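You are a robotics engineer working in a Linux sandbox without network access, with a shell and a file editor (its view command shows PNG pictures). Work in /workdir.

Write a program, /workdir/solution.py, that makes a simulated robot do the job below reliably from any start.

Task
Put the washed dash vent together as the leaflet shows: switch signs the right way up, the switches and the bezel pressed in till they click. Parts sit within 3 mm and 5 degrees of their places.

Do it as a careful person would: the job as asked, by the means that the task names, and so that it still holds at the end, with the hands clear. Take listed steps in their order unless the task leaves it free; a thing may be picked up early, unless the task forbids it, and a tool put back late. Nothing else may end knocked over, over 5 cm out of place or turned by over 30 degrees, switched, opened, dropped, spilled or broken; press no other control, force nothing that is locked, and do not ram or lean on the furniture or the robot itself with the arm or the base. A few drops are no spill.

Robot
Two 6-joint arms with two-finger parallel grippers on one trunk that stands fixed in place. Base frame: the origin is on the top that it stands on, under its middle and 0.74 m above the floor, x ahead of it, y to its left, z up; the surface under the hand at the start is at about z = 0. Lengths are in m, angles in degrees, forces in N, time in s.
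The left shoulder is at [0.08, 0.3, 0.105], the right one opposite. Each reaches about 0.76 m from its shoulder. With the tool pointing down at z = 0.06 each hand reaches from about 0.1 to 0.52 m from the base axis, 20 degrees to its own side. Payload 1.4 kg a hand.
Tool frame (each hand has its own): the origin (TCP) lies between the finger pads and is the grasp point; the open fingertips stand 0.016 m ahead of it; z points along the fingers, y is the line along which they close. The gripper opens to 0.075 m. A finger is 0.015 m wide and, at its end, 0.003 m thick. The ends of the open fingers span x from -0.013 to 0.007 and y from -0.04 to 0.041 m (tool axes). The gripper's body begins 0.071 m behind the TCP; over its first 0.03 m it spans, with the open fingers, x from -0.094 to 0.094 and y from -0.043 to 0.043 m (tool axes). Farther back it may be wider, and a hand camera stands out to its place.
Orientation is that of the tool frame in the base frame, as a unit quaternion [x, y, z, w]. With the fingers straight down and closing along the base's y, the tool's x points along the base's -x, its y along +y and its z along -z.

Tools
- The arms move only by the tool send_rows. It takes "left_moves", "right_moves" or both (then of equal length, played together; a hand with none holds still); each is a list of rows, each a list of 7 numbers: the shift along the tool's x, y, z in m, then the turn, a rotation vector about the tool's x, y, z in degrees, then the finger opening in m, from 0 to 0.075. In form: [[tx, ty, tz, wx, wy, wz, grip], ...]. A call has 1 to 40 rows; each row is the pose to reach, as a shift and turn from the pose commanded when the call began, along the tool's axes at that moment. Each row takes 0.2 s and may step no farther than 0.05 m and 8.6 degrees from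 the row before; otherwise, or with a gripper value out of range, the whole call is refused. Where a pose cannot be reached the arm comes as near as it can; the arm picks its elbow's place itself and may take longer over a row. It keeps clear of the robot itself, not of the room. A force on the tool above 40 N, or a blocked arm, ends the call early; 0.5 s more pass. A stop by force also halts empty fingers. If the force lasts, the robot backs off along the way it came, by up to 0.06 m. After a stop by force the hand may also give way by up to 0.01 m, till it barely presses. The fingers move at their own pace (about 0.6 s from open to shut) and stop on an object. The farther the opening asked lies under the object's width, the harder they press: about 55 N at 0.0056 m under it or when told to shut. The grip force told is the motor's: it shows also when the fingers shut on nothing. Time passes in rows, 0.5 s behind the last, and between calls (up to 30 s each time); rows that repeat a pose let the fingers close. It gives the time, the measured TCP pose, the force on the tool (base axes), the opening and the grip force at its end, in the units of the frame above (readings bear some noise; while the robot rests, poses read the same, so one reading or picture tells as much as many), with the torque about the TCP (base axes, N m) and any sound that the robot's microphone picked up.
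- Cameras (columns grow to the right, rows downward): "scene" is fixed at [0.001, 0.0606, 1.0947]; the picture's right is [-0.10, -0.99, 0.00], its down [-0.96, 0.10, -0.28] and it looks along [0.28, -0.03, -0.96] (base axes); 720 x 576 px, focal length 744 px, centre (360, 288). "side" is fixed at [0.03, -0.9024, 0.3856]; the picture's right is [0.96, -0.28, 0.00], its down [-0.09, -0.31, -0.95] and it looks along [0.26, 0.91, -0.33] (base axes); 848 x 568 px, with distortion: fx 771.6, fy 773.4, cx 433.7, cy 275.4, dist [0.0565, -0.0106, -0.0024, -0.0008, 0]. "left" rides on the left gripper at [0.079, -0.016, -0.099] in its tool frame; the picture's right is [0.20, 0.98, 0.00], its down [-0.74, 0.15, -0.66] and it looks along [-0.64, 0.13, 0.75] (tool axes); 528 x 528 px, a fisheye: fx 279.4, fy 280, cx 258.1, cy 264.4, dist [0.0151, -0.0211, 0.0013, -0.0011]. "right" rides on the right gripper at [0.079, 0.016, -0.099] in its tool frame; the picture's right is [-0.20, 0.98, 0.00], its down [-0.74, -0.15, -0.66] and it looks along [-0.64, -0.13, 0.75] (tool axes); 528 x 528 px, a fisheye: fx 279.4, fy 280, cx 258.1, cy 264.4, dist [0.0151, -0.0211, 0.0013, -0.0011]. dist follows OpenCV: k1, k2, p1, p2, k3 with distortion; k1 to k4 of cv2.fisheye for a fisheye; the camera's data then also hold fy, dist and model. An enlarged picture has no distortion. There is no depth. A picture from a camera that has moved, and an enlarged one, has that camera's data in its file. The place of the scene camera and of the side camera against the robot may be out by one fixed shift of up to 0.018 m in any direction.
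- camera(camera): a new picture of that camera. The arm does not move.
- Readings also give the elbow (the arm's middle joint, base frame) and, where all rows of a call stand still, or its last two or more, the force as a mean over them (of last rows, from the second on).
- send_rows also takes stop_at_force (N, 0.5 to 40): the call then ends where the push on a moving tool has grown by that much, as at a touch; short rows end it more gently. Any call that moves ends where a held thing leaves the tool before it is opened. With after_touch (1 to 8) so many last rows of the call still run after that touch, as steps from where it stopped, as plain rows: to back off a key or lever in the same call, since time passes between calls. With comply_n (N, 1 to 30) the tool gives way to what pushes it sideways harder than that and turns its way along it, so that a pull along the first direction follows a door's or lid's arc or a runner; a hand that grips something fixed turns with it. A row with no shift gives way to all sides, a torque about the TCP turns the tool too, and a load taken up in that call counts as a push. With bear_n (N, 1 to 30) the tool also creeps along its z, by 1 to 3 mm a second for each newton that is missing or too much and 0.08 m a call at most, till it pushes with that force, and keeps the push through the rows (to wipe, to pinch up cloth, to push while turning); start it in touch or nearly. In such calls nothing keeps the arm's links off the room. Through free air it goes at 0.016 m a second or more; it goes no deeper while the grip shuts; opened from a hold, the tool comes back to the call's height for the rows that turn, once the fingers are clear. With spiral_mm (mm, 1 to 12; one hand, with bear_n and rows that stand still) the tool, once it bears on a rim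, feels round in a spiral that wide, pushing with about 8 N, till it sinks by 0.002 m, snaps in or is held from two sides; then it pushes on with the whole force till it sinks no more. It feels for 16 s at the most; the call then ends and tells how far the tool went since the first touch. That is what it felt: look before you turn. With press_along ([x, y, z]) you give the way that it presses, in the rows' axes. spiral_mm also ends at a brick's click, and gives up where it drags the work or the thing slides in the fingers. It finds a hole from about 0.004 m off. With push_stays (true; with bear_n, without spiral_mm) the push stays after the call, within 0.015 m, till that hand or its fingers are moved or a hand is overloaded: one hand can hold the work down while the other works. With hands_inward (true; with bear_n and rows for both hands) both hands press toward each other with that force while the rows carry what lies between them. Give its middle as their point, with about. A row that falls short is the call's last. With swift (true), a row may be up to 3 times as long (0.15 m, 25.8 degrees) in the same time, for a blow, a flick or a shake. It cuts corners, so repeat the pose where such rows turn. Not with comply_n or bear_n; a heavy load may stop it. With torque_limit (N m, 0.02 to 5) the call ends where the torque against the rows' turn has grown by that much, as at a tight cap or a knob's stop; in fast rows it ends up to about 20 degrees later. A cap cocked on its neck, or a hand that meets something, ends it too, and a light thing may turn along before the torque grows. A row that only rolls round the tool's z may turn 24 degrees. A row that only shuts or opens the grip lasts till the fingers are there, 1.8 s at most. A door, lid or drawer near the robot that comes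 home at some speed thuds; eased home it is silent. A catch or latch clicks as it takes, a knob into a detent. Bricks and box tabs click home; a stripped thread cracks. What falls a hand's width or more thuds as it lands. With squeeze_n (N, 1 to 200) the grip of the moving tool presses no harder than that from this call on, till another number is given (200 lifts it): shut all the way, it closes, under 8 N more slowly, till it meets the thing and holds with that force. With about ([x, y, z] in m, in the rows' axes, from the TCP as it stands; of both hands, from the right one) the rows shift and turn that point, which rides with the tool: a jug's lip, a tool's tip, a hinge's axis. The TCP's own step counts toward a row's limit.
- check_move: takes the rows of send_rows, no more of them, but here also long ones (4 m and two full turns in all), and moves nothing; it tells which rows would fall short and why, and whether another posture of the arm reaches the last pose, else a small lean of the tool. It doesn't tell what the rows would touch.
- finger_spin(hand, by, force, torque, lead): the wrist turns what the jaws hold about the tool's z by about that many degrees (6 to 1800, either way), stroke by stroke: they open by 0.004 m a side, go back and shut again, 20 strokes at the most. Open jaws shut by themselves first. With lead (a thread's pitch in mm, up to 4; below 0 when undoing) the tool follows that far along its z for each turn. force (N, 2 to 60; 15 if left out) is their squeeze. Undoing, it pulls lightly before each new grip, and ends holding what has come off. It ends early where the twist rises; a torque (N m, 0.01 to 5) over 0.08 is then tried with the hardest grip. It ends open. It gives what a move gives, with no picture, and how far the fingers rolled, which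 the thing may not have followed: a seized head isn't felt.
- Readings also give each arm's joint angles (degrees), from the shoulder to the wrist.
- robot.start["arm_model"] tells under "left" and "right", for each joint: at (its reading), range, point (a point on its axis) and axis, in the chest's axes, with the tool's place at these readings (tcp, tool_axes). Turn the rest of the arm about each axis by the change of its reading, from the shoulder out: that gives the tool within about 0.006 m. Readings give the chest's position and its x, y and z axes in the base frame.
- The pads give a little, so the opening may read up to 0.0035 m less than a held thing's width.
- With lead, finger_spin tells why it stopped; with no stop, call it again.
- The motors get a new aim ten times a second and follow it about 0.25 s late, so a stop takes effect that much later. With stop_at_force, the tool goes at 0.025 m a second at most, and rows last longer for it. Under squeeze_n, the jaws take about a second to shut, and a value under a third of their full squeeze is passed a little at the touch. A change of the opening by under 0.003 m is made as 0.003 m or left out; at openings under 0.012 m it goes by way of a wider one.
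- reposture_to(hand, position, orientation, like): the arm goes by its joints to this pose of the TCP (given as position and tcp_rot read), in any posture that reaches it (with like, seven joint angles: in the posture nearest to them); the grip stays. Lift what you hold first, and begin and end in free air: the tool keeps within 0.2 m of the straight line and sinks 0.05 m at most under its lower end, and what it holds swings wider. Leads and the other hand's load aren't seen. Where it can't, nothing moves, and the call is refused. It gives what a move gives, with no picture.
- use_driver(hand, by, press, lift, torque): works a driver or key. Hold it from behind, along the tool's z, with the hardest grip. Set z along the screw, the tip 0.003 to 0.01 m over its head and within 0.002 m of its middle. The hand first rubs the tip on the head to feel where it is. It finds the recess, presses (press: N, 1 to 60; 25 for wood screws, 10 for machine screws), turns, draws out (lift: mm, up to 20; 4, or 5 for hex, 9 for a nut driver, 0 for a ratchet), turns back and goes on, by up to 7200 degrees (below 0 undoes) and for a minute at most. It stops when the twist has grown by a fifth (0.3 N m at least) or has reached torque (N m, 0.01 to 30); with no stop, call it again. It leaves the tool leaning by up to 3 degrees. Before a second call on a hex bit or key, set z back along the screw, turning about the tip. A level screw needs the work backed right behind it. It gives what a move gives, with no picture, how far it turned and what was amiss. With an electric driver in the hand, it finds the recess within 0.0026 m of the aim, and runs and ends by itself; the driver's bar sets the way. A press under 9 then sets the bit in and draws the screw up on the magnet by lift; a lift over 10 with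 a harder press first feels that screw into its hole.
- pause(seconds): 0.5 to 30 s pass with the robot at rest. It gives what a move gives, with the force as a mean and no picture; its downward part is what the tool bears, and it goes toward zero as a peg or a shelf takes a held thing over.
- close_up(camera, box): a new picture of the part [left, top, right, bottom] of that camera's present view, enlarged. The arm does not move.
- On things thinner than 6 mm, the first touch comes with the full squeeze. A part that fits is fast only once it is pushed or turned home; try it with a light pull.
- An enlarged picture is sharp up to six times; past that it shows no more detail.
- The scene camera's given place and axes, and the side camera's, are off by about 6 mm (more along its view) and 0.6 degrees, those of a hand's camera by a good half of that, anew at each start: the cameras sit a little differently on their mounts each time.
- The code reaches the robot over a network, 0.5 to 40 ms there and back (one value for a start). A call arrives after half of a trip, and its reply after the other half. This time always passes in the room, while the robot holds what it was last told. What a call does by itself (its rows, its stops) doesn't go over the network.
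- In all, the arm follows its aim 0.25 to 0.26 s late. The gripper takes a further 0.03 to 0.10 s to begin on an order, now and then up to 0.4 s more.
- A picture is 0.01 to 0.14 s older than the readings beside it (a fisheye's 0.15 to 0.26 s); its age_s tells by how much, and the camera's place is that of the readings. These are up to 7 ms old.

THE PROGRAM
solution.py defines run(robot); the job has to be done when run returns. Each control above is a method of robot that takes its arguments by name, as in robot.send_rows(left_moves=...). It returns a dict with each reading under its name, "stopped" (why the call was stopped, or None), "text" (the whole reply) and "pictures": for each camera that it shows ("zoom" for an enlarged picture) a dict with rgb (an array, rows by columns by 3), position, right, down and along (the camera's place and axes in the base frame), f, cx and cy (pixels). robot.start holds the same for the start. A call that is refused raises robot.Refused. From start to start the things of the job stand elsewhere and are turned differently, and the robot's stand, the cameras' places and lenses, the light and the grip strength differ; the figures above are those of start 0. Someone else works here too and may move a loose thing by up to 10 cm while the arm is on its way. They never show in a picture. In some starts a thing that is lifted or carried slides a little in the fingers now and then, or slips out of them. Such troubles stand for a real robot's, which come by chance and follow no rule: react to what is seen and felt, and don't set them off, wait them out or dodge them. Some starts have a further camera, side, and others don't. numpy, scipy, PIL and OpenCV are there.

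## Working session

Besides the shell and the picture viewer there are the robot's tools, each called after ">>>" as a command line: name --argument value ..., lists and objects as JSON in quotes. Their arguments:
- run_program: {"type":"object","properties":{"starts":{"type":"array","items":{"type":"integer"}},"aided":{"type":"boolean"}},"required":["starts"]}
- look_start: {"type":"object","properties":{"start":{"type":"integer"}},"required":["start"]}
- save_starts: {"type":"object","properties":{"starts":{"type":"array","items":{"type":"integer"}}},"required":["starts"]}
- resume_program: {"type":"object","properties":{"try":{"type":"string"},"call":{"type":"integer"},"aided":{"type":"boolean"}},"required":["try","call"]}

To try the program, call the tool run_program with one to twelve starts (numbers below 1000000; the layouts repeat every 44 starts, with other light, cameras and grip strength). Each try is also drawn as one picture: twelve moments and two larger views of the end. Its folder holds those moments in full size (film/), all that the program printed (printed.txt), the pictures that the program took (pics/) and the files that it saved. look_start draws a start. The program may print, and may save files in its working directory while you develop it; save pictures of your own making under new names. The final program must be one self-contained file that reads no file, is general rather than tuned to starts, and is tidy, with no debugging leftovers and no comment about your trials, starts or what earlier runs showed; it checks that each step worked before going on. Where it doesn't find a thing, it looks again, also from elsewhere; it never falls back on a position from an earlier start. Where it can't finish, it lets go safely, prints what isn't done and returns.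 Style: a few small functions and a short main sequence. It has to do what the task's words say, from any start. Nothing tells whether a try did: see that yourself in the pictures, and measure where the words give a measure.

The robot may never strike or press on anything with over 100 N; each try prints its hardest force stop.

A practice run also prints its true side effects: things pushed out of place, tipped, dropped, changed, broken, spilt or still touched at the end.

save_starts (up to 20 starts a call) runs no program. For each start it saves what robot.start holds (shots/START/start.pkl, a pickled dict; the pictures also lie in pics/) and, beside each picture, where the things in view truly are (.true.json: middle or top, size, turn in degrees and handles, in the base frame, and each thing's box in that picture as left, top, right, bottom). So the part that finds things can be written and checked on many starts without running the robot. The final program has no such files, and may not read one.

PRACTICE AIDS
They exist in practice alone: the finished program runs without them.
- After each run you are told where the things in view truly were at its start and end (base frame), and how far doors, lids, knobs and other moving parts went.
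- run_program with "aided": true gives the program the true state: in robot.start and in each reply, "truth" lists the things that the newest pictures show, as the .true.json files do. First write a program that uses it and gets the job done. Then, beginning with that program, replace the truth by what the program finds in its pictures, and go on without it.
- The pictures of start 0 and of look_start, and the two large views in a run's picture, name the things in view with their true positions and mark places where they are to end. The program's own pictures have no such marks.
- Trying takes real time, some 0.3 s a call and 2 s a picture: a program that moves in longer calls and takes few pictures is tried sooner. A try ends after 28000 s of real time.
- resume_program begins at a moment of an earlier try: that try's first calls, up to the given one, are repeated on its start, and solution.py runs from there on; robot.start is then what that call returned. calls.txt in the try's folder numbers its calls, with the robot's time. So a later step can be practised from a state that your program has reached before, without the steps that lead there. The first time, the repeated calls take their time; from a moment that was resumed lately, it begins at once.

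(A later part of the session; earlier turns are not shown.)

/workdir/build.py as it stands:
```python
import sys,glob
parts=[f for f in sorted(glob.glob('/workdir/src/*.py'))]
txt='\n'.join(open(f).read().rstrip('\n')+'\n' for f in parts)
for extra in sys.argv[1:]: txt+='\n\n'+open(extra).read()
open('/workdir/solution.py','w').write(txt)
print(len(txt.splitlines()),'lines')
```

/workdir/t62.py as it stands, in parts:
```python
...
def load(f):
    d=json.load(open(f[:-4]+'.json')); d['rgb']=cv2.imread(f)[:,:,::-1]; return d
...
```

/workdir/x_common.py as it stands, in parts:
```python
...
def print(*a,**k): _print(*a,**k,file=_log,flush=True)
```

>>> run_program --starts '[122,123,124,125,126,127,128,173,174,132,133,144]'

```text
start 122: the program ran to its end; ended at 1091 s after 6005 calls; force stops 0; side effects: none; picture: runs/069_start122/film.png
truly, at the start (base frame, m): short vane middle [0.24, -0.345, 0.016], turned -90.0 degrees; short vane middle [0.272, -0.345, 0.016], turned -90.0 degrees; short vane middle [0.304, -0.345, 0.016], turned -90.0 degrees; short vane middle [0.336, -0.345, 0.016], turned -90.0 degrees; long vane middle [0.25, 0.205, 0.017], turned -90.0 degrees; long vane middle [0.282, 0.205, 0.017], turned -90.0 degrees; long vane middle [0.346, 0.205, 0.017], turned -90.0 degrees; long vane middle [0.41, 0.205, 0.017], turned -90.0 degrees; slider vane middle [0.371, 0.332, 0.004], turned -44.0 degrees; slider vane middle [0.12, 0.003, 0.004], turned -168.0 degrees; vent thumbwheel middle [0.154, -0.092, 0.015], turned 122.0 degrees; vent thumbwheel middle [0.117, -0.14, 0.015], turned -165.0 degrees; hazard switch middle [0.435, -0.345, 0.016], turned -90.0 degrees; demister switch middle [0.551, -0.379,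 0.014], turned -151.0 degrees; lock switch middle [0.53, -0.267, 0.014], turned -115.0 degrees; vent bezel middle [0.439, -0.053, 0.009], turned 80.0 degrees
truly, at the end (base frame, m): short vane middle [0.27, -0.022, 0.031], turned -180.0 degrees; short vane middle [0.269, 0.016, 0.031], turned 180.0 degrees; short vane middle [0.269, -0.118, 0.031], turned 180.0 degrees; short vane middle [0.269, -0.156, 0.031], turned 180.0 degrees; long vane middle [0.247, -0.137, 0.06], turned -90.0 degrees; long vane middle [0.247, -0.004, 0.06], turned -90.0 degrees; long vane middle [0.293, -0.137, 0.06], turned -90.0 degrees; long vane middle [0.293, -0.003, 0.06], turned -90.0 degrees; slider vane middle [0.27, -0.137, 0.063], turned 90.0 degrees; slider vane middle [0.27, -0.004, 0.063], turned 90.0 degrees; vent thumbwheel middle [0.27, -0.201, 0.062], turned 90.0 degrees; vent thumbwheel middle [0.27, 0.061, 0.062], turned 90.0 degrees; hazard switch middle [0.297, -0.07, 0.066], turned -90.0 degrees; demister switch middle [0.27, -0.07, 0.066], turned -90.0 degrees; lock switch middle [0.243, -0.07, 0.066], turned -90.0 degrees; vent bezel middle [0.27, -0.07, 0.066], turned 90.0 degrees
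the vent is put together

start 123: the program ran to its end; ended at 1391 s after 5963 calls; force stops 0; side effects: none; picture: runs/069_start123/film.png
truly, at the start (base frame, m): short vane middle [0.24, -0.245, 0.016], turned -90.0 degrees; short vane middle [0.272, -0.245, 0.016], turned -90.0 degrees; short vane middle [0.304, -0.245, 0.016], turned -90.0 degrees; short vane middle [0.336, -0.245, 0.016], turned -90.0 degrees; long vane middle [0.25, 0.305, 0.017], turned -90.0 degrees; long vane middle [0.282, 0.305, 0.017], turned -90.0 degrees; long vane middle [0.346, 0.305, 0.017], turned -90.0 degrees; long vane middle [0.41, 0.305, 0.017], turned -90.0 degrees; slider vane middle [0.489, 0.262, 0.004], turned -38.0 degrees; slider vane middle [0.305, 0.391, 0.004], turned 15.0 degrees; vent thumbwheel middle [0.352, -0.035, 0.015], turned 34.0 degrees; vent thumbwheel middle [0.515, -0.172, 0.015], turned -39.0 degrees; hazard switch middle [0.442, -0.335, 0.014], turned -175.0 degrees; demister switch middle [0.391, -0.397, 0.014], turned 115.0 degrees; lock switch middle [0.435, -0.193, 0.016], turned -90.0 degrees; vent bezel middle [0.42, 0.03, 0.009], turned -90.0 degrees
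truly, at the end (base frame, m): short vane middle [0.27, 0.078, 0.031], turned 180.0 degrees; short vane middle [0.271, -0.056, 0.031], turned 180.0 degrees; short vane middle [0.27, 0.116, 0.031], turned 180.0 degrees; short vane middle [0.269, -0.018, 0.031], turned 0.0 degrees; long vane middle [0.293, -0.037, 0.06], turned -90.0 degrees; long vane middle [0.247, -0.038, 0.06], turned -90.0 degrees; long vane middle [0.247, 0.096, 0.06], turned -90.0 degrees; long vane middle [0.293, 0.097, 0.06], turned 90.0 degrees; slider vane middle [0.27, 0.097, 0.063], turned 90.0 degrees; slider vane middle [0.27, -0.037, 0.063], turned 90.0 degrees; vent thumbwheel middle [0.27, 0.162, 0.062], turned 90.0 degrees; vent thumbwheel middle [0.27, -0.101, 0.062], turned -90.0 degrees; hazard switch middle [0.297, 0.03, 0.066], turned -90.0 degrees; demister switch middle [0.27, 0.03, 0.066], turned -90.0 degrees; lock switch middle [0.243, 0.03, 0.066], turned -90.0 degrees; vent bezel middle [0.27, 0.03, 0.066], turned -90.0 degrees
setback: the long vane doesn't go in
setback: the thumbwheel is not where it was
the vent is put together

start 124: the program ran to its end; ended at 1217 s after 5727 calls; force stops 0; side effects: none; picture: runs/069_start124/film.png
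truly, at the start (base frame, m): short vane middle [0.24, -0.395, 0.016], turned -90.0 degrees; short vane middle [0.272, -0.395, 0.016], turned -90.0 degrees; short vane middle [0.304, -0.395, 0.016], turned -90.0 degrees; short vane middle [0.336, -0.395, 0.016], turned -90.0 degrees; long vane middle [0.25, 0.155, 0.017], turned -90.0 degrees; long vane middle [0.282, 0.155, 0.017], turned -90.0 degrees; long vane middle [0.346, 0.155, 0.017], turned -90.0 degrees; long vane middle [0.41, 0.155, 0.017], turned -90.0 degrees; slider vane middle [0.179, 0.185, 0.004], turned 130.0 degrees; slider vane middle [0.506, -0.041, 0.004], turned 92.0 degrees; vent thumbwheel middle [0.517, -0.201, 0.015], turned 173.0 degrees; vent thumbwheel middle [0.627, -0.447, 0.015], turned -77.0 degrees; hazard switch middle [0.522, -0.4, 0.014], turned 76.0 degrees; demister switch middle [0.379, -0.521, 0.014], turned -152.0 degrees; lock switch middle [0.497, -0.281, 0.014], turned 84.0 degrees; vent bezel middle [0.413, -0.073, 0.009], turned -88.0 degrees
truly, at the end (base frame, m): short vane middle [0.27, -0.168, 0.031], turned 0.0 degrees; short vane middle [0.27, -0.034, 0.031], turned 0.0 degrees; short vane middle [0.27, -0.072, 0.031], turned 0.0 degrees; short vane middle [0.269, -0.206, 0.031], turned 0.0 degrees; long vane middle [0.247, -0.187, 0.06], turned -90.0 degrees; long vane middle [0.293, -0.053, 0.06], turned -90.0 degrees; long vane middle [0.293, -0.188, 0.06], turned -90.0 degrees; long vane middle [0.247, -0.054, 0.06], turned -90.0 degrees; slider vane middle [0.27, -0.053, 0.063], turned 90.0 degrees; slider vane middle [0.27, -0.187, 0.063], turned 90.0 degrees; vent thumbwheel middle [0.27, -0.251, 0.062], turned 90.0 degrees; vent thumbwheel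 middle [0.27, 0.011, 0.062], turned -90.0 degrees; hazard switch middle [0.297, -0.12, 0.066], turned -90.0 degrees; demister switch middle [0.27, -0.12, 0.066], turned -90.0 degrees; lock switch middle [0.243, -0.12, 0.066], turned -90.0 degrees; vent bezel middle [0.27, -0.12, 0.066], turned -90.0 degrees
the vent is put together

start 125: the program ran to its end; ended at 1399 s after 6221 calls; force stops 0; side effects: none; picture: runs/069_start125/film.png
truly, at the start (base frame, m): short vane middle [0.24, -0.445, 0.016], turned -90.0 degrees; short vane middle [0.272, -0.445, 0.016], turned -90.0 degrees; short vane middle [0.304, -0.445, 0.016], turned -90.0 degrees; short vane middle [0.336, -0.445, 0.016], turned -90.0 degrees; long vane middle [0.25, 0.105, 0.017], turned -90.0 degrees; long vane middle [0.282, 0.105, 0.017], turned -90.0 degrees; long vane middle [0.346, 0.105, 0.017], turned -90.0 degrees; long vane middle [0.41, 0.105, 0.017], turned -90.0 degrees; slider vane middle [0.1, 0.106, 0.004], turned -142.0 degrees; slider vane middle [0.376, 0.191, 0.004], turned -163.0 degrees; vent thumbwheel middle [0.518, -0.224, 0.015], turned -155.0 degrees; vent thumbwheel middle [0.146, -0.125, 0.015], turned 112.0 degrees; hazard switch middle [0.553, -0.452, 0.014], turned -56.0 degrees; demister switch middle [0.61, -0.462, 0.014], turned 105.0 degrees; lock switch middle [0.521, -0.298, 0.014], turned -1.0 degrees; vent bezel middle [0.419, -0.162, 0.009], turned -88.0 degrees
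truly, at the end (base frame, m): short vane middle [0.27, -0.256, 0.031], turned 0.0 degrees; short vane middle [0.27, -0.122, 0.031], turned 0.0 degrees; short vane middle [0.271, -0.084, 0.031], turned 0.0 degrees; short vane middle [0.27, -0.218, 0.031], turned 0.0 degrees; long vane middle [0.247, -0.237, 0.06], turned -90.0 degrees; long vane middle [0.293, -0.238, 0.06], turned -90.0 degrees; long vane middle [0.247, -0.102, 0.06], turned -90.0 degrees; long vane middle [0.293, -0.104, 0.06], turned -90.0 degrees; slider vane middle [0.27, -0.102, 0.063], turned 90.0 degrees; slider vane middle [0.27, -0.236, 0.063], turned 90.0 degrees; vent thumbwheel middle [0.27, -0.301, 0.062], turned 91.0 degrees; vent thumbwheel middle [0.27, -0.038, 0.062], turned 90.0 degrees; hazard switch middle [0.297, -0.17, 0.066], turned -90.0 degrees; demister switch middle [0.27, -0.17, 0.066], turned -90.0 degrees; lock switch middle [0.243, -0.17, 0.066], turned -90.0 degrees; vent bezel middle [0.27, -0.17, 0.066], turned -90.0 degrees
setback: the slider vane is not where it was
the vent is put together

start 126: the program ran to its end; ended at 1188 s after 6726 calls; force stops 0; side effects: none; picture: runs/069_start126/film.png
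truly, at the start (base frame, m): short vane middle [0.24, -0.245, 0.016], turned -90.0 degrees; short vane middle [0.272, -0.245, 0.016], turned -90.0 degrees; short vane middle [0.304, -0.245, 0.016], turned -90.0 degrees; short vane middle [0.336, -0.245, 0.016], turned -90.0 degrees; long vane middle [0.25, 0.305, 0.017], turned -90.0 degrees; long vane middle [0.282, 0.305, 0.017], turned -90.0 degrees; long vane middle [0.346, 0.305, 0.017], turned -90.0 degrees; long vane middle [0.41, 0.305, 0.017], turned -90.0 degrees; slider vane middle [0.498, 0.27, 0.004], turned -65.0 degrees; slider vane middle [0.091, 0.166, 0.004], turned 24.0 degrees; vent thumbwheel middle [0.259, -0.402, 0.015], turned -120.0 degrees; vent thumbwheel middle [0.506, -0.132, 0.015], turned 170.0 degrees; hazard switch middle [0.435, -0.245, 0.016], turned -90.0 degrees; demister switch middle [0.532, -0.366, 0.014], turned 52.0 degrees; lock switch middle [0.435, -0.193, 0.016], turned -90.0 degrees; vent bezel middle [0.414, 0.018, 0.009], turned 93.0 degrees
truly, at the end (base frame, m): short vane middle [0.27, -0.018, 0.031], turned 180.0 degrees; short vane middle [0.271, -0.056, 0.031], turned -180.0 degrees; short vane middle [0.271, 0.116, 0.031], turned -180.0 degrees; short vane middle [0.27, 0.078, 0.031], turned -180.0 degrees; long vane middle [0.293, -0.037, 0.06], turned -90.0 degrees; long vane middle [0.247, 0.097, 0.06], turned -90.0 degrees; long vane middle [0.247, -0.037, 0.06], turned -90.0 degrees; long vane middle [0.293, 0.097, 0.06], turned -90.0 degrees; slider vane middle [0.27, 0.097, 0.063], turned 90.0 degrees; slider vane middle [0.27, -0.037, 0.063], turned 90.0 degrees; vent thumbwheel middle [0.27, 0.16, 0.062], turned 90.0 degrees; vent thumbwheel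 middle [0.27, -0.101, 0.062], turned 89.0 degrees; hazard switch middle [0.297, 0.03, 0.066], turned -90.0 degrees; demister switch middle [0.27, 0.03, 0.066], turned -90.0 degrees; lock switch middle [0.243, 0.03, 0.066], turned -90.0 degrees; vent bezel middle [0.27, 0.03, 0.066], turned 90.0 degrees
the vent is put together

start 127: the program ran to its end; ended at 1249 s after 6685 calls; force stops 0; side effects: none; picture: runs/069_start127/film.png
truly, at the start (base frame, m): short vane middle [0.24, -0.245, 0.016], turned -90.0 degrees; short vane middle [0.272, -0.245, 0.016], turned -90.0 degrees; short vane middle [0.304, -0.245, 0.016], turned -90.0 degrees; short vane middle [0.336, -0.245, 0.016], turned -90.0 degrees; long vane middle [0.25, 0.305, 0.017], turned -90.0 degrees; long vane middle [0.282, 0.305, 0.017], turned -90.0 degrees; long vane middle [0.346, 0.305, 0.017], turned -90.0 degrees; long vane middle [0.41, 0.305, 0.017], turned -90.0 degrees; slider vane middle [0.493, 0.381, 0.004], turned -115.0 degrees; slider vane middle [0.377, 0.007, 0.004], turned 75.0 degrees; vent thumbwheel middle [0.1, -0.075, 0.015], turned 90.0 degrees; vent thumbwheel middle [0.39, -0.379, 0.015], turned 173.0 degrees; hazard switch middle [0.501, -0.243, 0.014], turned -34.0 degrees; demister switch middle [0.564, -0.33, 0.014], turned 34.0 degrees; lock switch middle [0.487, -0.175, 0.014], turned -38.0 degrees; vent bezel middle [0.48, 0.012, 0.009], turned 89.0 degrees
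truly, at the end (base frame, m): short vane middle [0.269, -0.056, 0.031], turned -180.0 degrees; short vane middle [0.27, -0.018, 0.031], turned 180.0 degrees; short vane middle [0.27, 0.116, 0.031], turned 180.0 degrees; short vane middle [0.271, 0.078, 0.031], turned -180.0 degrees; long vane middle [0.293, 0.096, 0.06], turned 90.0 degrees; long vane middle [0.293, -0.036, 0.06], turned -90.0 degrees; long vane middle [0.247, -0.037, 0.06], turned 90.0 degrees; long vane middle [0.247, 0.096, 0.06], turned -90.0 degrees; slider vane middle [0.27, -0.037, 0.063], turned 90.0 degrees; slider vane middle [0.27, 0.097, 0.063], turned 90.0 degrees; vent thumbwheel middle [0.27, 0.161, 0.062], turned 90.0 degrees; vent thumbwheel middle [0.27, -0.101, 0.062], turned -90.0 degrees; hazard switch middle [0.297, 0.03, 0.066], turned -90.0 degrees; demister switch middle [0.27, 0.03, 0.066], turned -90.0 degrees; lock switch middle [0.243, 0.03, 0.066], turned -90.0 degrees; vent bezel middle [0.27, 0.03, 0.066], turned 90.0 degrees
setback: the right hand missed the thumbwheel
the vent is put together

start 128: the program ran to its end; ended at 1396 s after 8058 calls; force stops 0; side effects: none; picture: runs/069_start128/film.png
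truly, at the start (base frame, m): short vane middle [0.24, -0.245, 0.016], turned -90.0 degrees; short vane middle [0.272, -0.245, 0.016], turned -90.0 degrees; short vane middle [0.304, -0.245, 0.016], turned -90.0 degrees; short vane middle [0.336, -0.245, 0.016], turned -90.0 degrees; long vane middle [0.25, 0.305, 0.017], turned -90.0 degrees; long vane middle [0.282, 0.305, 0.017], turned -90.0 degrees; long vane middle [0.346, 0.305, 0.017], turned -90.0 degrees; long vane middle [0.41, 0.305, 0.017], turned -90.0 degrees; slider vane middle [0.207, 0.223, 0.006], turned 163.0 degrees; slider vane middle [0.49, 0.261, 0.004], turned 172.0 degrees; vent thumbwheel middle [0.142, -0.153, 0.015], turned -70.0 degrees; vent thumbwheel middle [0.252, -0.15, 0.015], turned -60.0 degrees; hazard switch middle [0.489, -0.105, 0.014], turned -96.0 degrees; demister switch middle [0.573, -0.215, 0.014], turned -157.0 degrees; lock switch middle [0.522, -0.041, 0.014], turned -56.0 degrees; vent bezel middle [0.39, 0.065, 0.009], turned 85.0 degrees
truly, at the end (base frame, m): short vane middle [0.27, 0.078, 0.031], turned 180.0 degrees; short vane middle [0.269, 0.116, 0.031], turned -180.0 degrees; short vane middle [0.269, -0.018, 0.031], turned 180.0 degrees; short vane middle [0.27, -0.056, 0.031], turned -180.0 degrees; long vane middle [0.293, 0.096, 0.06], turned -90.0 degrees; long vane middle [0.247, 0.097, 0.06], turned -90.0 degrees; long vane middle [0.293, -0.036, 0.06], turned 90.0 degrees; long vane middle [0.247, -0.038, 0.06], turned 90.0 degrees; slider vane middle [0.27, -0.038, 0.063], turned 90.0 degrees; slider vane middle [0.27, 0.097, 0.063], turned 90.0 degrees; vent thumbwheel middle [0.27, -0.101, 0.062], turned -90.0 degrees; vent thumbwheel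 middle [0.27, 0.162, 0.062], turned -90.0 degrees; hazard switch middle [0.297, 0.03, 0.066], turned -90.0 degrees; demister switch middle [0.27, 0.03, 0.066], turned -90.0 degrees; lock switch middle [0.243, 0.03, 0.066], turned -90.0 degrees; vent bezel middle [0.27, 0.03, 0.066], turned 90.0 degrees
setback: the left hand has no room at the slider vane
setback: the left hand has no room at the slider vane
setback: the slider vane doesn't go in
the vent is put together

start 173: the program ran to its end; ended at 1152 s after 5618 calls; force stops 0; side effects: none; picture: runs/069_start173/film.png
truly, at the start (base frame, m): short vane middle [0.19, -0.445, 0.016], turned -90.0 degrees; short vane middle [0.222, -0.445, 0.016], turned -90.0 degrees; short vane middle [0.254, -0.445, 0.016], turned -90.0 degrees; short vane middle [0.286, -0.445, 0.016], turned -90.0 degrees; long vane middle [0.2, 0.105, 0.017], turned -90.0 degrees; long vane middle [0.232, 0.105, 0.017], turned -90.0 degrees; long vane middle [0.296, 0.105, 0.017], turned -90.0 degrees; long vane middle [0.36, 0.105, 0.017], turned -90.0 degrees; slider vane middle [0.298, 0.191, 0.004], turned -22.0 degrees; slider vane middle [0.413, 0.06, 0.004], turned 84.0 degrees; vent thumbwheel middle [0.129, -0.387, 0.015], turned -12.0 degrees; vent thumbwheel middle [0.547, -0.466, 0.015], turned -166.0 degrees; hazard switch middle [0.51, -0.368, 0.014], turned -51.0 degrees; demister switch middle [0.497, -0.424, 0.014], turned -118.0 degrees; lock switch middle [0.323, -0.343, 0.014], turned 42.0 degrees; vent bezel middle [0.395, -0.157, 0.009], turned 87.0 degrees
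truly, at the end (base frame, m): short vane middle [0.22, -0.256, 0.031], turned 0.0 degrees; short vane middle [0.22, -0.122, 0.031], turned 0.0 degrees; short vane middle [0.22, -0.218, 0.031], turned 0.0 degrees; short vane middle [0.22, -0.084, 0.031], turned 0.0 degrees; long vane middle [0.243, -0.237, 0.06], turned -90.0 degrees; long vane middle [0.197, -0.236, 0.06], turned -90.0 degrees; long vane middle [0.243, -0.103, 0.06], turned -90.0 degrees; long vane middle [0.197, -0.103, 0.06], turned -90.0 degrees; slider vane middle [0.22, -0.237, 0.063], turned 90.0 degrees; slider vane middle [0.22, -0.103, 0.063], turned 90.0 degrees; vent thumbwheel middle [0.22, -0.039, 0.062], turned 91.0 degrees; vent thumbwheel middle [0.22, -0.301, 0.062], turned -90.0 degrees; hazard switch middle [0.247, -0.17, 0.066], turned -90.0 degrees; demister switch middle [0.22, -0.17, 0.066], turned -90.0 degrees; lock switch middle [0.193, -0.17, 0.066], turned -90.0 degrees; vent bezel middle [0.22, -0.17, 0.066], turned 90.0 degrees
the vent is put together

start 174: the program ran to its end; ended at 1284 s after 6172 calls; force stops 0; side effects: none; picture: runs/069_start174/film.png
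truly, at the start (base frame, m): short vane middle [0.24, -0.145, 0.016], turned -90.0 degrees; short vane middle [0.272, -0.145, 0.016], turned -90.0 degrees; short vane middle [0.304, -0.145, 0.016], turned -90.0 degrees; short vane middle [0.336, -0.145, 0.016], turned -90.0 degrees; long vane middle [0.25, 0.405, 0.017], turned -90.0 degrees; long vane middle [0.282, 0.405, 0.017], turned -90.0 degrees; long vane middle [0.346, 0.405, 0.017], turned -90.0 degrees; long vane middle [0.41, 0.405, 0.017], turned -90.0 degrees; slider vane middle [0.491, 0.402, 0.004], turned 89.0 degrees; slider vane middle [0.217, 0.325, 0.004], turned 6.0 degrees; vent thumbwheel middle [0.531, -0.11, 0.015], turned 133.0 degrees; vent thumbwheel middle [0.474, -0.271, 0.015], turned 137.0 degrees; hazard switch middle [0.542, -0.206, 0.014], turned -27.0 degrees; demister switch middle [0.584, -0.262, 0.014], turned 166.0 degrees; lock switch middle [0.435, -0.093, 0.016], turned -90.0 degrees; vent bezel middle [0.442, 0.117, 0.009], turned 74.0 degrees
truly, at the end (base frame, m): short vane middle [0.269, 0.216, 0.031], turned 0.0 degrees; short vane middle [0.269, 0.178, 0.031], turned 0.0 degrees; short vane middle [0.27, 0.082, 0.031], turned 0.0 degrees; short vane middle [0.27, 0.044, 0.031], turned -180.0 degrees; long vane middle [0.247, 0.062, 0.06], turned 90.0 degrees; long vane middle [0.293, 0.062, 0.06], turned 90.0 degrees; long vane middle [0.293, 0.196, 0.06], turned -90.0 degrees; long vane middle [0.247, 0.197, 0.06], turned 90.0 degrees; slider vane middle [0.27, 0.198, 0.063], turned -90.0 degrees; slider vane middle [0.27, 0.063, 0.063], turned -90.0 degrees; vent thumbwheel middle [0.27, -0.001, 0.062], turned 89.0 degrees; vent thumbwheel middle [0.27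, 0.262, 0.062], turned -89.0 degrees; hazard switch middle [0.297, 0.13, 0.066], turned -90.0 degrees; demister switch middle [0.27, 0.13, 0.066], turned -90.0 degrees; lock switch middle [0.243, 0.13, 0.066], turned -90.0 degrees; vent bezel middle [0.27, 0.13, 0.066], turned 90.0 degrees
setback: the slider vane is not where it was
setback: the left hand has no room at the slider vane
setback: the left hand missed the slider vane
the vent is put together

start 132: the program ran to its end; ended at 2120 s after 9331 calls; force stops 0; side effects: none; picture: runs/069_start132/film.png
truly, at the start (base frame, m): short vane middle [0.24, -0.245, 0.016], turned -90.0 degrees; short vane middle [0.272, -0.245, 0.016], turned -90.0 degrees; short vane middle [0.304, -0.245, 0.016], turned -90.0 degrees; short vane middle [0.336, -0.245, 0.016], turned -90.0 degrees; long vane middle [0.25, 0.305, 0.017], turned -90.0 degrees; long vane middle [0.282, 0.305, 0.017], turned -90.0 degrees; long vane middle [0.346, 0.305, 0.017], turned -90.0 degrees; long vane middle [0.41, 0.305, 0.017], turned -90.0 degrees; slider vane middle [0.045, 0.116, 0.004], turned 163.0 degrees; slider vane middle [0.512, 0.361, 0.004], turned -80.0 degrees; vent thumbwheel middle [0.184, -0.027, 0.015], turned -65.0 degrees; vent thumbwheel middle [0.125, -0.254, 0.015], turned -21.0 degrees; hazard switch middle [0.491, -0.252, 0.014], turned 159.0 degrees; demister switch middle [0.302, -0.417, 0.014], turned 41.0 degrees; lock switch middle [0.431, -0.153, 0.014], turned -171.0 degrees; vent bezel middle [0.412, 0.044, 0.009], turned -89.0 degrees
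truly, at the end (base frame, m): short vane middle [0.27, 0.116, 0.031], turned 180.0 degrees; short vane middle [0.27, 0.078, 0.031], turned 180.0 degrees; short vane middle [0.27, -0.018, 0.031], turned -180.0 degrees; short vane middle [0.27, -0.056, 0.031], turned 0.0 degrees; long vane middle [0.247, 0.097, 0.06], turned 90.0 degrees; long vane middle [0.293, -0.038, 0.06], turned -90.0 degrees; long vane middle [0.247, -0.038, 0.06], turned 90.0 degrees; long vane middle [0.293, 0.096, 0.06], turned 90.0 degrees; slider vane middle [0.27, -0.037, 0.063], turned 90.0 degrees; slider vane middle [0.27, 0.097, 0.063], turned 90.0 degrees; vent thumbwheel middle [0.27, 0.161, 0.062], turned 91.0 degrees; vent thumbwheel middle [0.27, -0.101, 0.062], turned 91.0 degrees; hazard switch middle [0.297, 0.03, 0.066], turned -90.0 degrees; demister switch middle [0.27, 0.03, 0.066], turned -90.0 degrees; lock switch middle [0.243, 0.03, 0.066], turned -90.0 degrees; vent bezel middle [0.27, 0.03, 0.066], turned -90.0 degrees
setback: the right camera doesn't make out the housing and the racks
setback: the right hand doesn't get to the thumbwheel
setback: the right arm fell short (stopped in row 20 (right hand): the arm was blocked (arm near the robot's body); the commanded pose is now the measured one)
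setback: the right hand missed the thumbwheel
setback: no grip gets the thumbwheel to its place
setback: no grip gets the thumbwheel to its place
setback: no grip gets the thumbwheel to its place
setback: no grip gets the thumbwheel to its place
setback: the left hand has no room at the thumbwheel
setback: no grip gets the thumbwheel to its place
the vent is put together

start 133: the program ran to its end; ended at 1323 s after 6395 calls; force stops 0; side effects: none; picture: runs/069_start133/film.png
truly, at the start (base frame, m): short vane middle [0.24, -0.245, 0.016], turned -90.0 degrees; short vane middle [0.272, -0.245, 0.016], turned -90.0 degrees; short vane middle [0.304, -0.245, 0.016], turned -90.0 degrees; short vane middle [0.336, -0.245, 0.016], turned -90.0 degrees; long vane middle [0.25, 0.305, 0.017], turned -90.0 degrees; long vane middle [0.282, 0.305, 0.017], turned -90.0 degrees; long vane middle [0.346, 0.305, 0.017], turned -90.0 degrees; long vane middle [0.41, 0.305, 0.017], turned -90.0 degrees; slider vane middle [0.484, 0.371, 0.004], turned -5.0 degrees; slider vane middle [0.494, 0.3, 0.004], turned 34.0 degrees; vent thumbwheel middle [0.553, -0.334, 0.015], turned -55.0 degrees; vent thumbwheel middle [0.424, -0.417, 0.015], turned 134.0 degrees; hazard switch middle [0.53, -0.247, 0.014], turned 131.0 degrees; demister switch middle [0.422, -0.345, 0.014], turned -143.0 degrees; lock switch middle [0.52, -0.138, 0.014], turned -95.0 degrees; vent bezel middle [0.446, 0.055, 0.009], turned -83.0 degrees
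truly, at the end (base frame, m): short vane middle [0.27, -0.018, 0.031], turned -180.0 degrees; short vane middle [0.269, -0.056, 0.031], turned -180.0 degrees; short vane middle [0.27, 0.078, 0.031], turned 180.0 degrees; short vane middle [0.27, 0.116, 0.031], turned 180.0 degrees; long vane middle [0.293, -0.037, 0.06], turned -90.0 degrees; long vane middle [0.293, 0.097, 0.06], turned -90.0 degrees; long vane middle [0.247, -0.038, 0.06], turned -90.0 degrees; long vane middle [0.247, 0.097, 0.06], turned -90.0 degrees; slider vane middle [0.27, 0.097, 0.063], turned 90.0 degrees; slider vane middle [0.27, -0.037, 0.063], turned 90.0 degrees; vent thumbwheel middle [0.27, 0.161, 0.062], turned -90.0 degrees; vent thumbwheel middle [0.27, -0.101, 0.062], turned 90.0 degrees; hazard switch middle [0.297, 0.03, 0.066], turned -90.0 degrees; demister switch middle [0.27, 0.03, 0.066], turned -90.0 degrees; lock switch middle [0.243, 0.03, 0.066], turned -90.0 degrees; vent bezel middle [0.27, 0.03, 0.066], turned -90.0 degrees
setback: the right hand doesn't get to the lock switch
the vent is put together

start 144: the program ran to its end; ended at 1241 s after 5405 calls; force stops 0; side effects: none; picture: runs/069_start144/film.png
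truly, at the start (base frame, m): short vane middle [0.24, -0.145, 0.016], turned -90.0 degrees; short vane middle [0.272, -0.145, 0.016], turned -90.0 degrees; short vane middle [0.304, -0.145, 0.016], turned -90.0 degrees; short vane middle [0.336, -0.145, 0.016], turned -90.0 degrees; long vane middle [0.25, 0.405, 0.017], turned -90.0 degrees; long vane middle [0.282, 0.405, 0.017], turned -90.0 degrees; long vane middle [0.346, 0.405, 0.017], turned -90.0 degrees; long vane middle [0.41, 0.405, 0.017], turned -90.0 degrees; slider vane middle [0.14, 0.459, 0.004], turned 63.0 degrees; slider vane middle [0.526, 0.221, 0.004], turned 89.0 degrees; vent thumbwheel middle [0.203, 0.053, 0.015], turned 161.0 degrees; vent thumbwheel middle [0.34, 0.027, 0.015], turned 0.0 degrees; hazard switch middle [0.503, -0.117, 0.014], turned 2.0 degrees; demister switch middle [0.427, -0.242, 0.014], turned -74.0 degrees; lock switch middle [0.42, -0.033, 0.014], turned -48.0 degrees; vent bezel middle [0.438, 0.163, 0.009], turned -83.0 degrees
truly, at the end (base frame, m): short vane middle [0.27, 0.216, 0.031], turned 0.0 degrees; short vane middle [0.27, 0.082, 0.031], turned 0.0 degrees; short vane middle [0.27, 0.178, 0.031], turned 0.0 degrees; short vane middle [0.271, 0.044, 0.031], turned -180.0 degrees; long vane middle [0.247, 0.198, 0.06], turned 90.0 degrees; long vane middle [0.293, 0.064, 0.06], turned 90.0 degrees; long vane middle [0.247, 0.063, 0.06], turned 90.0 degrees; long vane middle [0.293, 0.197, 0.06], turned 90.0 degrees; slider vane middle [0.27, 0.062, 0.063], turned 90.0 degrees; slider vane middle [0.27, 0.197, 0.063], turned 90.0 degrees; vent thumbwheel middle [0.27, 0.26, 0.062], turned -89.0 degrees; vent thumbwheel middle [0.27, -0.001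, 0.062], turned -90.0 degrees; hazard switch middle [0.297, 0.13, 0.066], turned -90.0 degrees; demister switch middle [0.27, 0.13, 0.066], turned -90.0 degrees; lock switch middle [0.243, 0.13, 0.066], turned -90.0 degrees; vent bezel middle [0.27, 0.13, 0.066], turned -90.0 degrees
setback: the left hand has no room at the thumbwheel
setback: the thumbwheel is not where it was
the vent is put together
```

View /workdir/runs/069_start132/film.png

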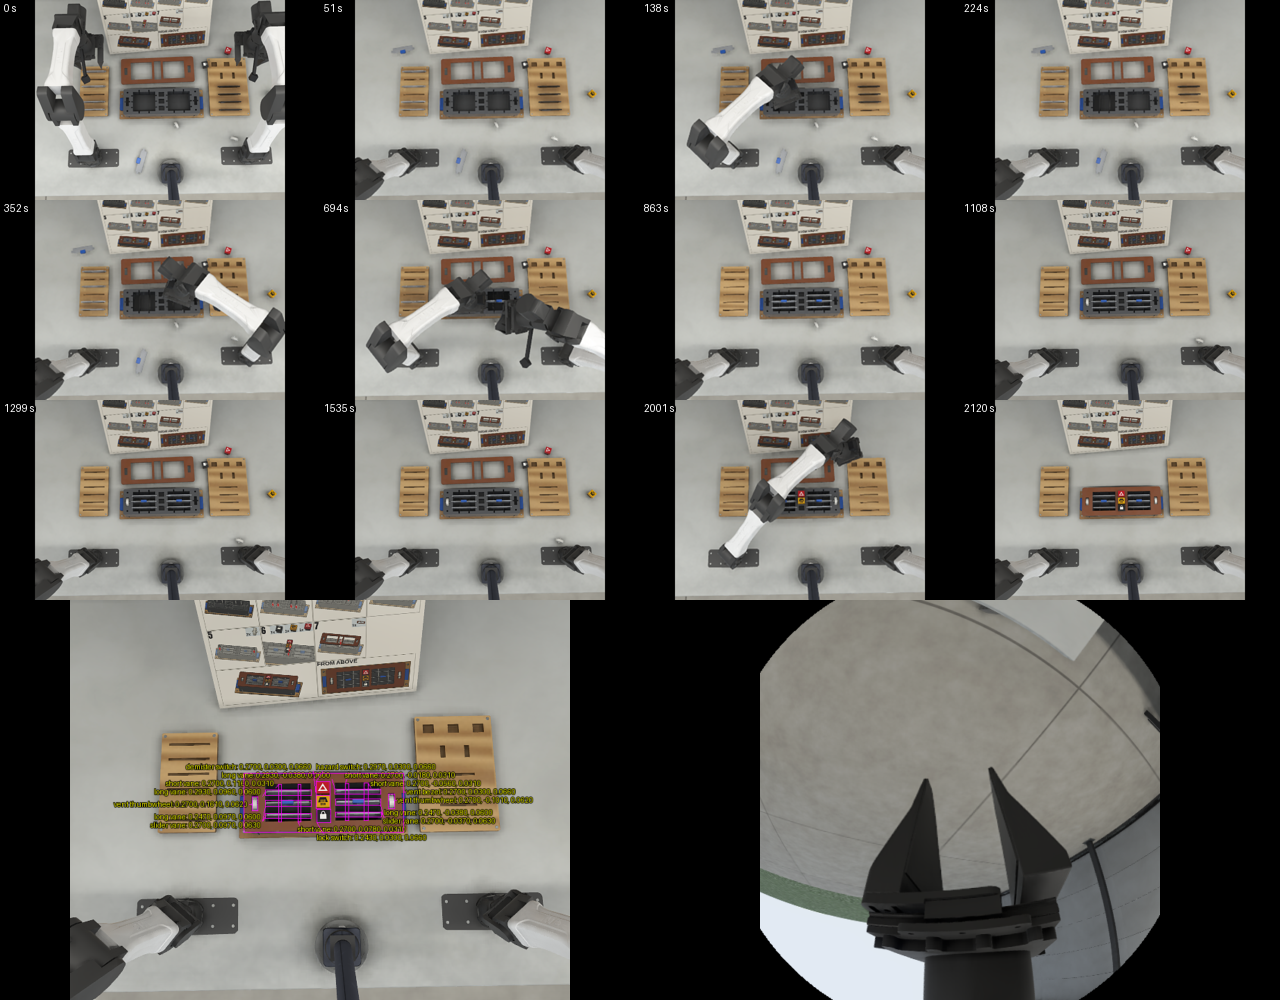

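```bash
cd /workdir; ls runs/069_start132 runs/069_start132/film; ls runs/069_start132/pics | wc -l; ls runs/069_start132/pics | tail -5; sed -n 1,5p runs/069_start132/calls.txt; grep -l -i "thud" runs/069_*/printed.txt runs/069_*/calls.txt; ls -d runs/*_start0 runs/*_start44 runs/*_start88
```

```text
runs/069_start132:
calls.txt
film
film.png
pics
printed.txt
solution.py

runs/069_start132/film:
00_0s.png
01_51s.png
02_138s.png
03_224s.png
04_352s.png
05_694s.png
06_863s.png
07_1108s.png
08_1299s.png
09_1535s.png
10_2001s.png
11_2120s.png
1200
9393_zoom.png
9395_left.json
9395_left.png
9396_zoom.json
9396_zoom.png
1 5.7 s send_rows
2 7.8 s send_rows
3 7.9 s close_up
4 8.1 s camera
5 10.4 s send_rows
runs/001_start0
runs/003_start0
runs/004_start0
runs/005_start0
runs/006_start0
runs/007_start0
runs/008_start0
runs/010_start0
runs/011_start0
runs/012_start0
runs/014_start0
runs/016_start0
runs/028_start0
runs/029_start0
runs/031_start0
runs/038_start0
runs/040_start0
runs/042_start44
runs/043_start44
runs/045_start44
runs/046_start44
runs/047_start44
runs/048_start88
```

```bash
cd /workdir && cat x_r1.py; cat > x_w.py <<'E'
JOB=JOB[10:12]
E
python3 build.py x_dev.py x_r1.py x_w.py; python3 - <<'E'
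import glob,json,re
import numpy as np
rows=[]
for d in sorted(glob.glob('/workdir/shots/*'),key=lambda s:int(s.split('/')[-1])):
    n=int(d.split('/')[-1])
    if n>=44: continue
    seen={}
    for f in glob.glob(d+'/pics/*.true.json'):
        T=json.load(open(f)); T=T if isinstance(T,list) else T.get('things',T)
        for t in T:
            if 'centre' in t: seen[(t['name'],tuple(np.round(t['centre'],3)))]=1
    for (nm,c) in seen:
        dd=min(np.hypot(c[0]-0.06,abs(c[1])-0.3),np.hypot(c[0],c[1])+0.01)
        if dd<0.14: rows.append((round(dd,3),n,nm,[float(x) for x in c[:2]]))
for r in sorted(rows): print(r)
E
```

```text
_run=run; _persist=persist
def persist(bench,action,*a,**k):
    r=_persist(bench,action,*a,**k)
    if action is install: note('done' if r else 'FAILED',a[0].name,a[1][:2,3],'real %.0f'%(time.time()-_t0)); keep(bench)
    return r
def run(robot): _run(Spy(robot))
2121 lines
(np.float64(0.08), 0, 'vent thumbwheel', [0.125, -0.254])
(np.float64(0.084), 23, 'vent thumbwheel', [0.126, -0.248])
(np.float64(0.104), 9, 'vent thumbwheel', [0.078, -0.052])
(np.float64(0.112), 33, 'vent thumbwheel', [0.131, -0.214])
(np.float64(0.118), 17, 'slider vane', [0.105, 0.024])
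(np.float64(0.121), 4, 'vent thumbwheel', [0.122, -0.196])
(np.float64(0.125), 5, 'slider vane', [0.138, 0.202])
(np.float64(0.125), 13, 'slider vane', [0.08, 0.082])
(np.float64(0.127), 29, 'slider vane', [0.037, 0.111])
(np.float64(0.128), 3, 'slider vane', [0.117, -0.011])
(np.float64(0.128), 23, 'vent thumbwheel', [0.135, -0.196])
(np.float64(0.132), 16, 'vent thumbwheel', [0.102, -0.067])
(np.float64(0.134), 0, 'slider vane', [0.045, 0.116])
(np.float64(0.134), 7, 'slider vane', [0.084, 0.168])
(np.float64(0.135), 22, 'vent thumbwheel', [0.161, -0.211])
(np.float64(0.135), 24, 'slider vane', [0.106, 0.066])
(np.float64(0.136), 3, 'vent thumbwheel', [0.137, -0.412])
(np.float64(0.138), 16, 'short vane', [0.19, -0.345])
(np.float64(0.139), 28, 'slider vane', [0.112, 0.171])
```

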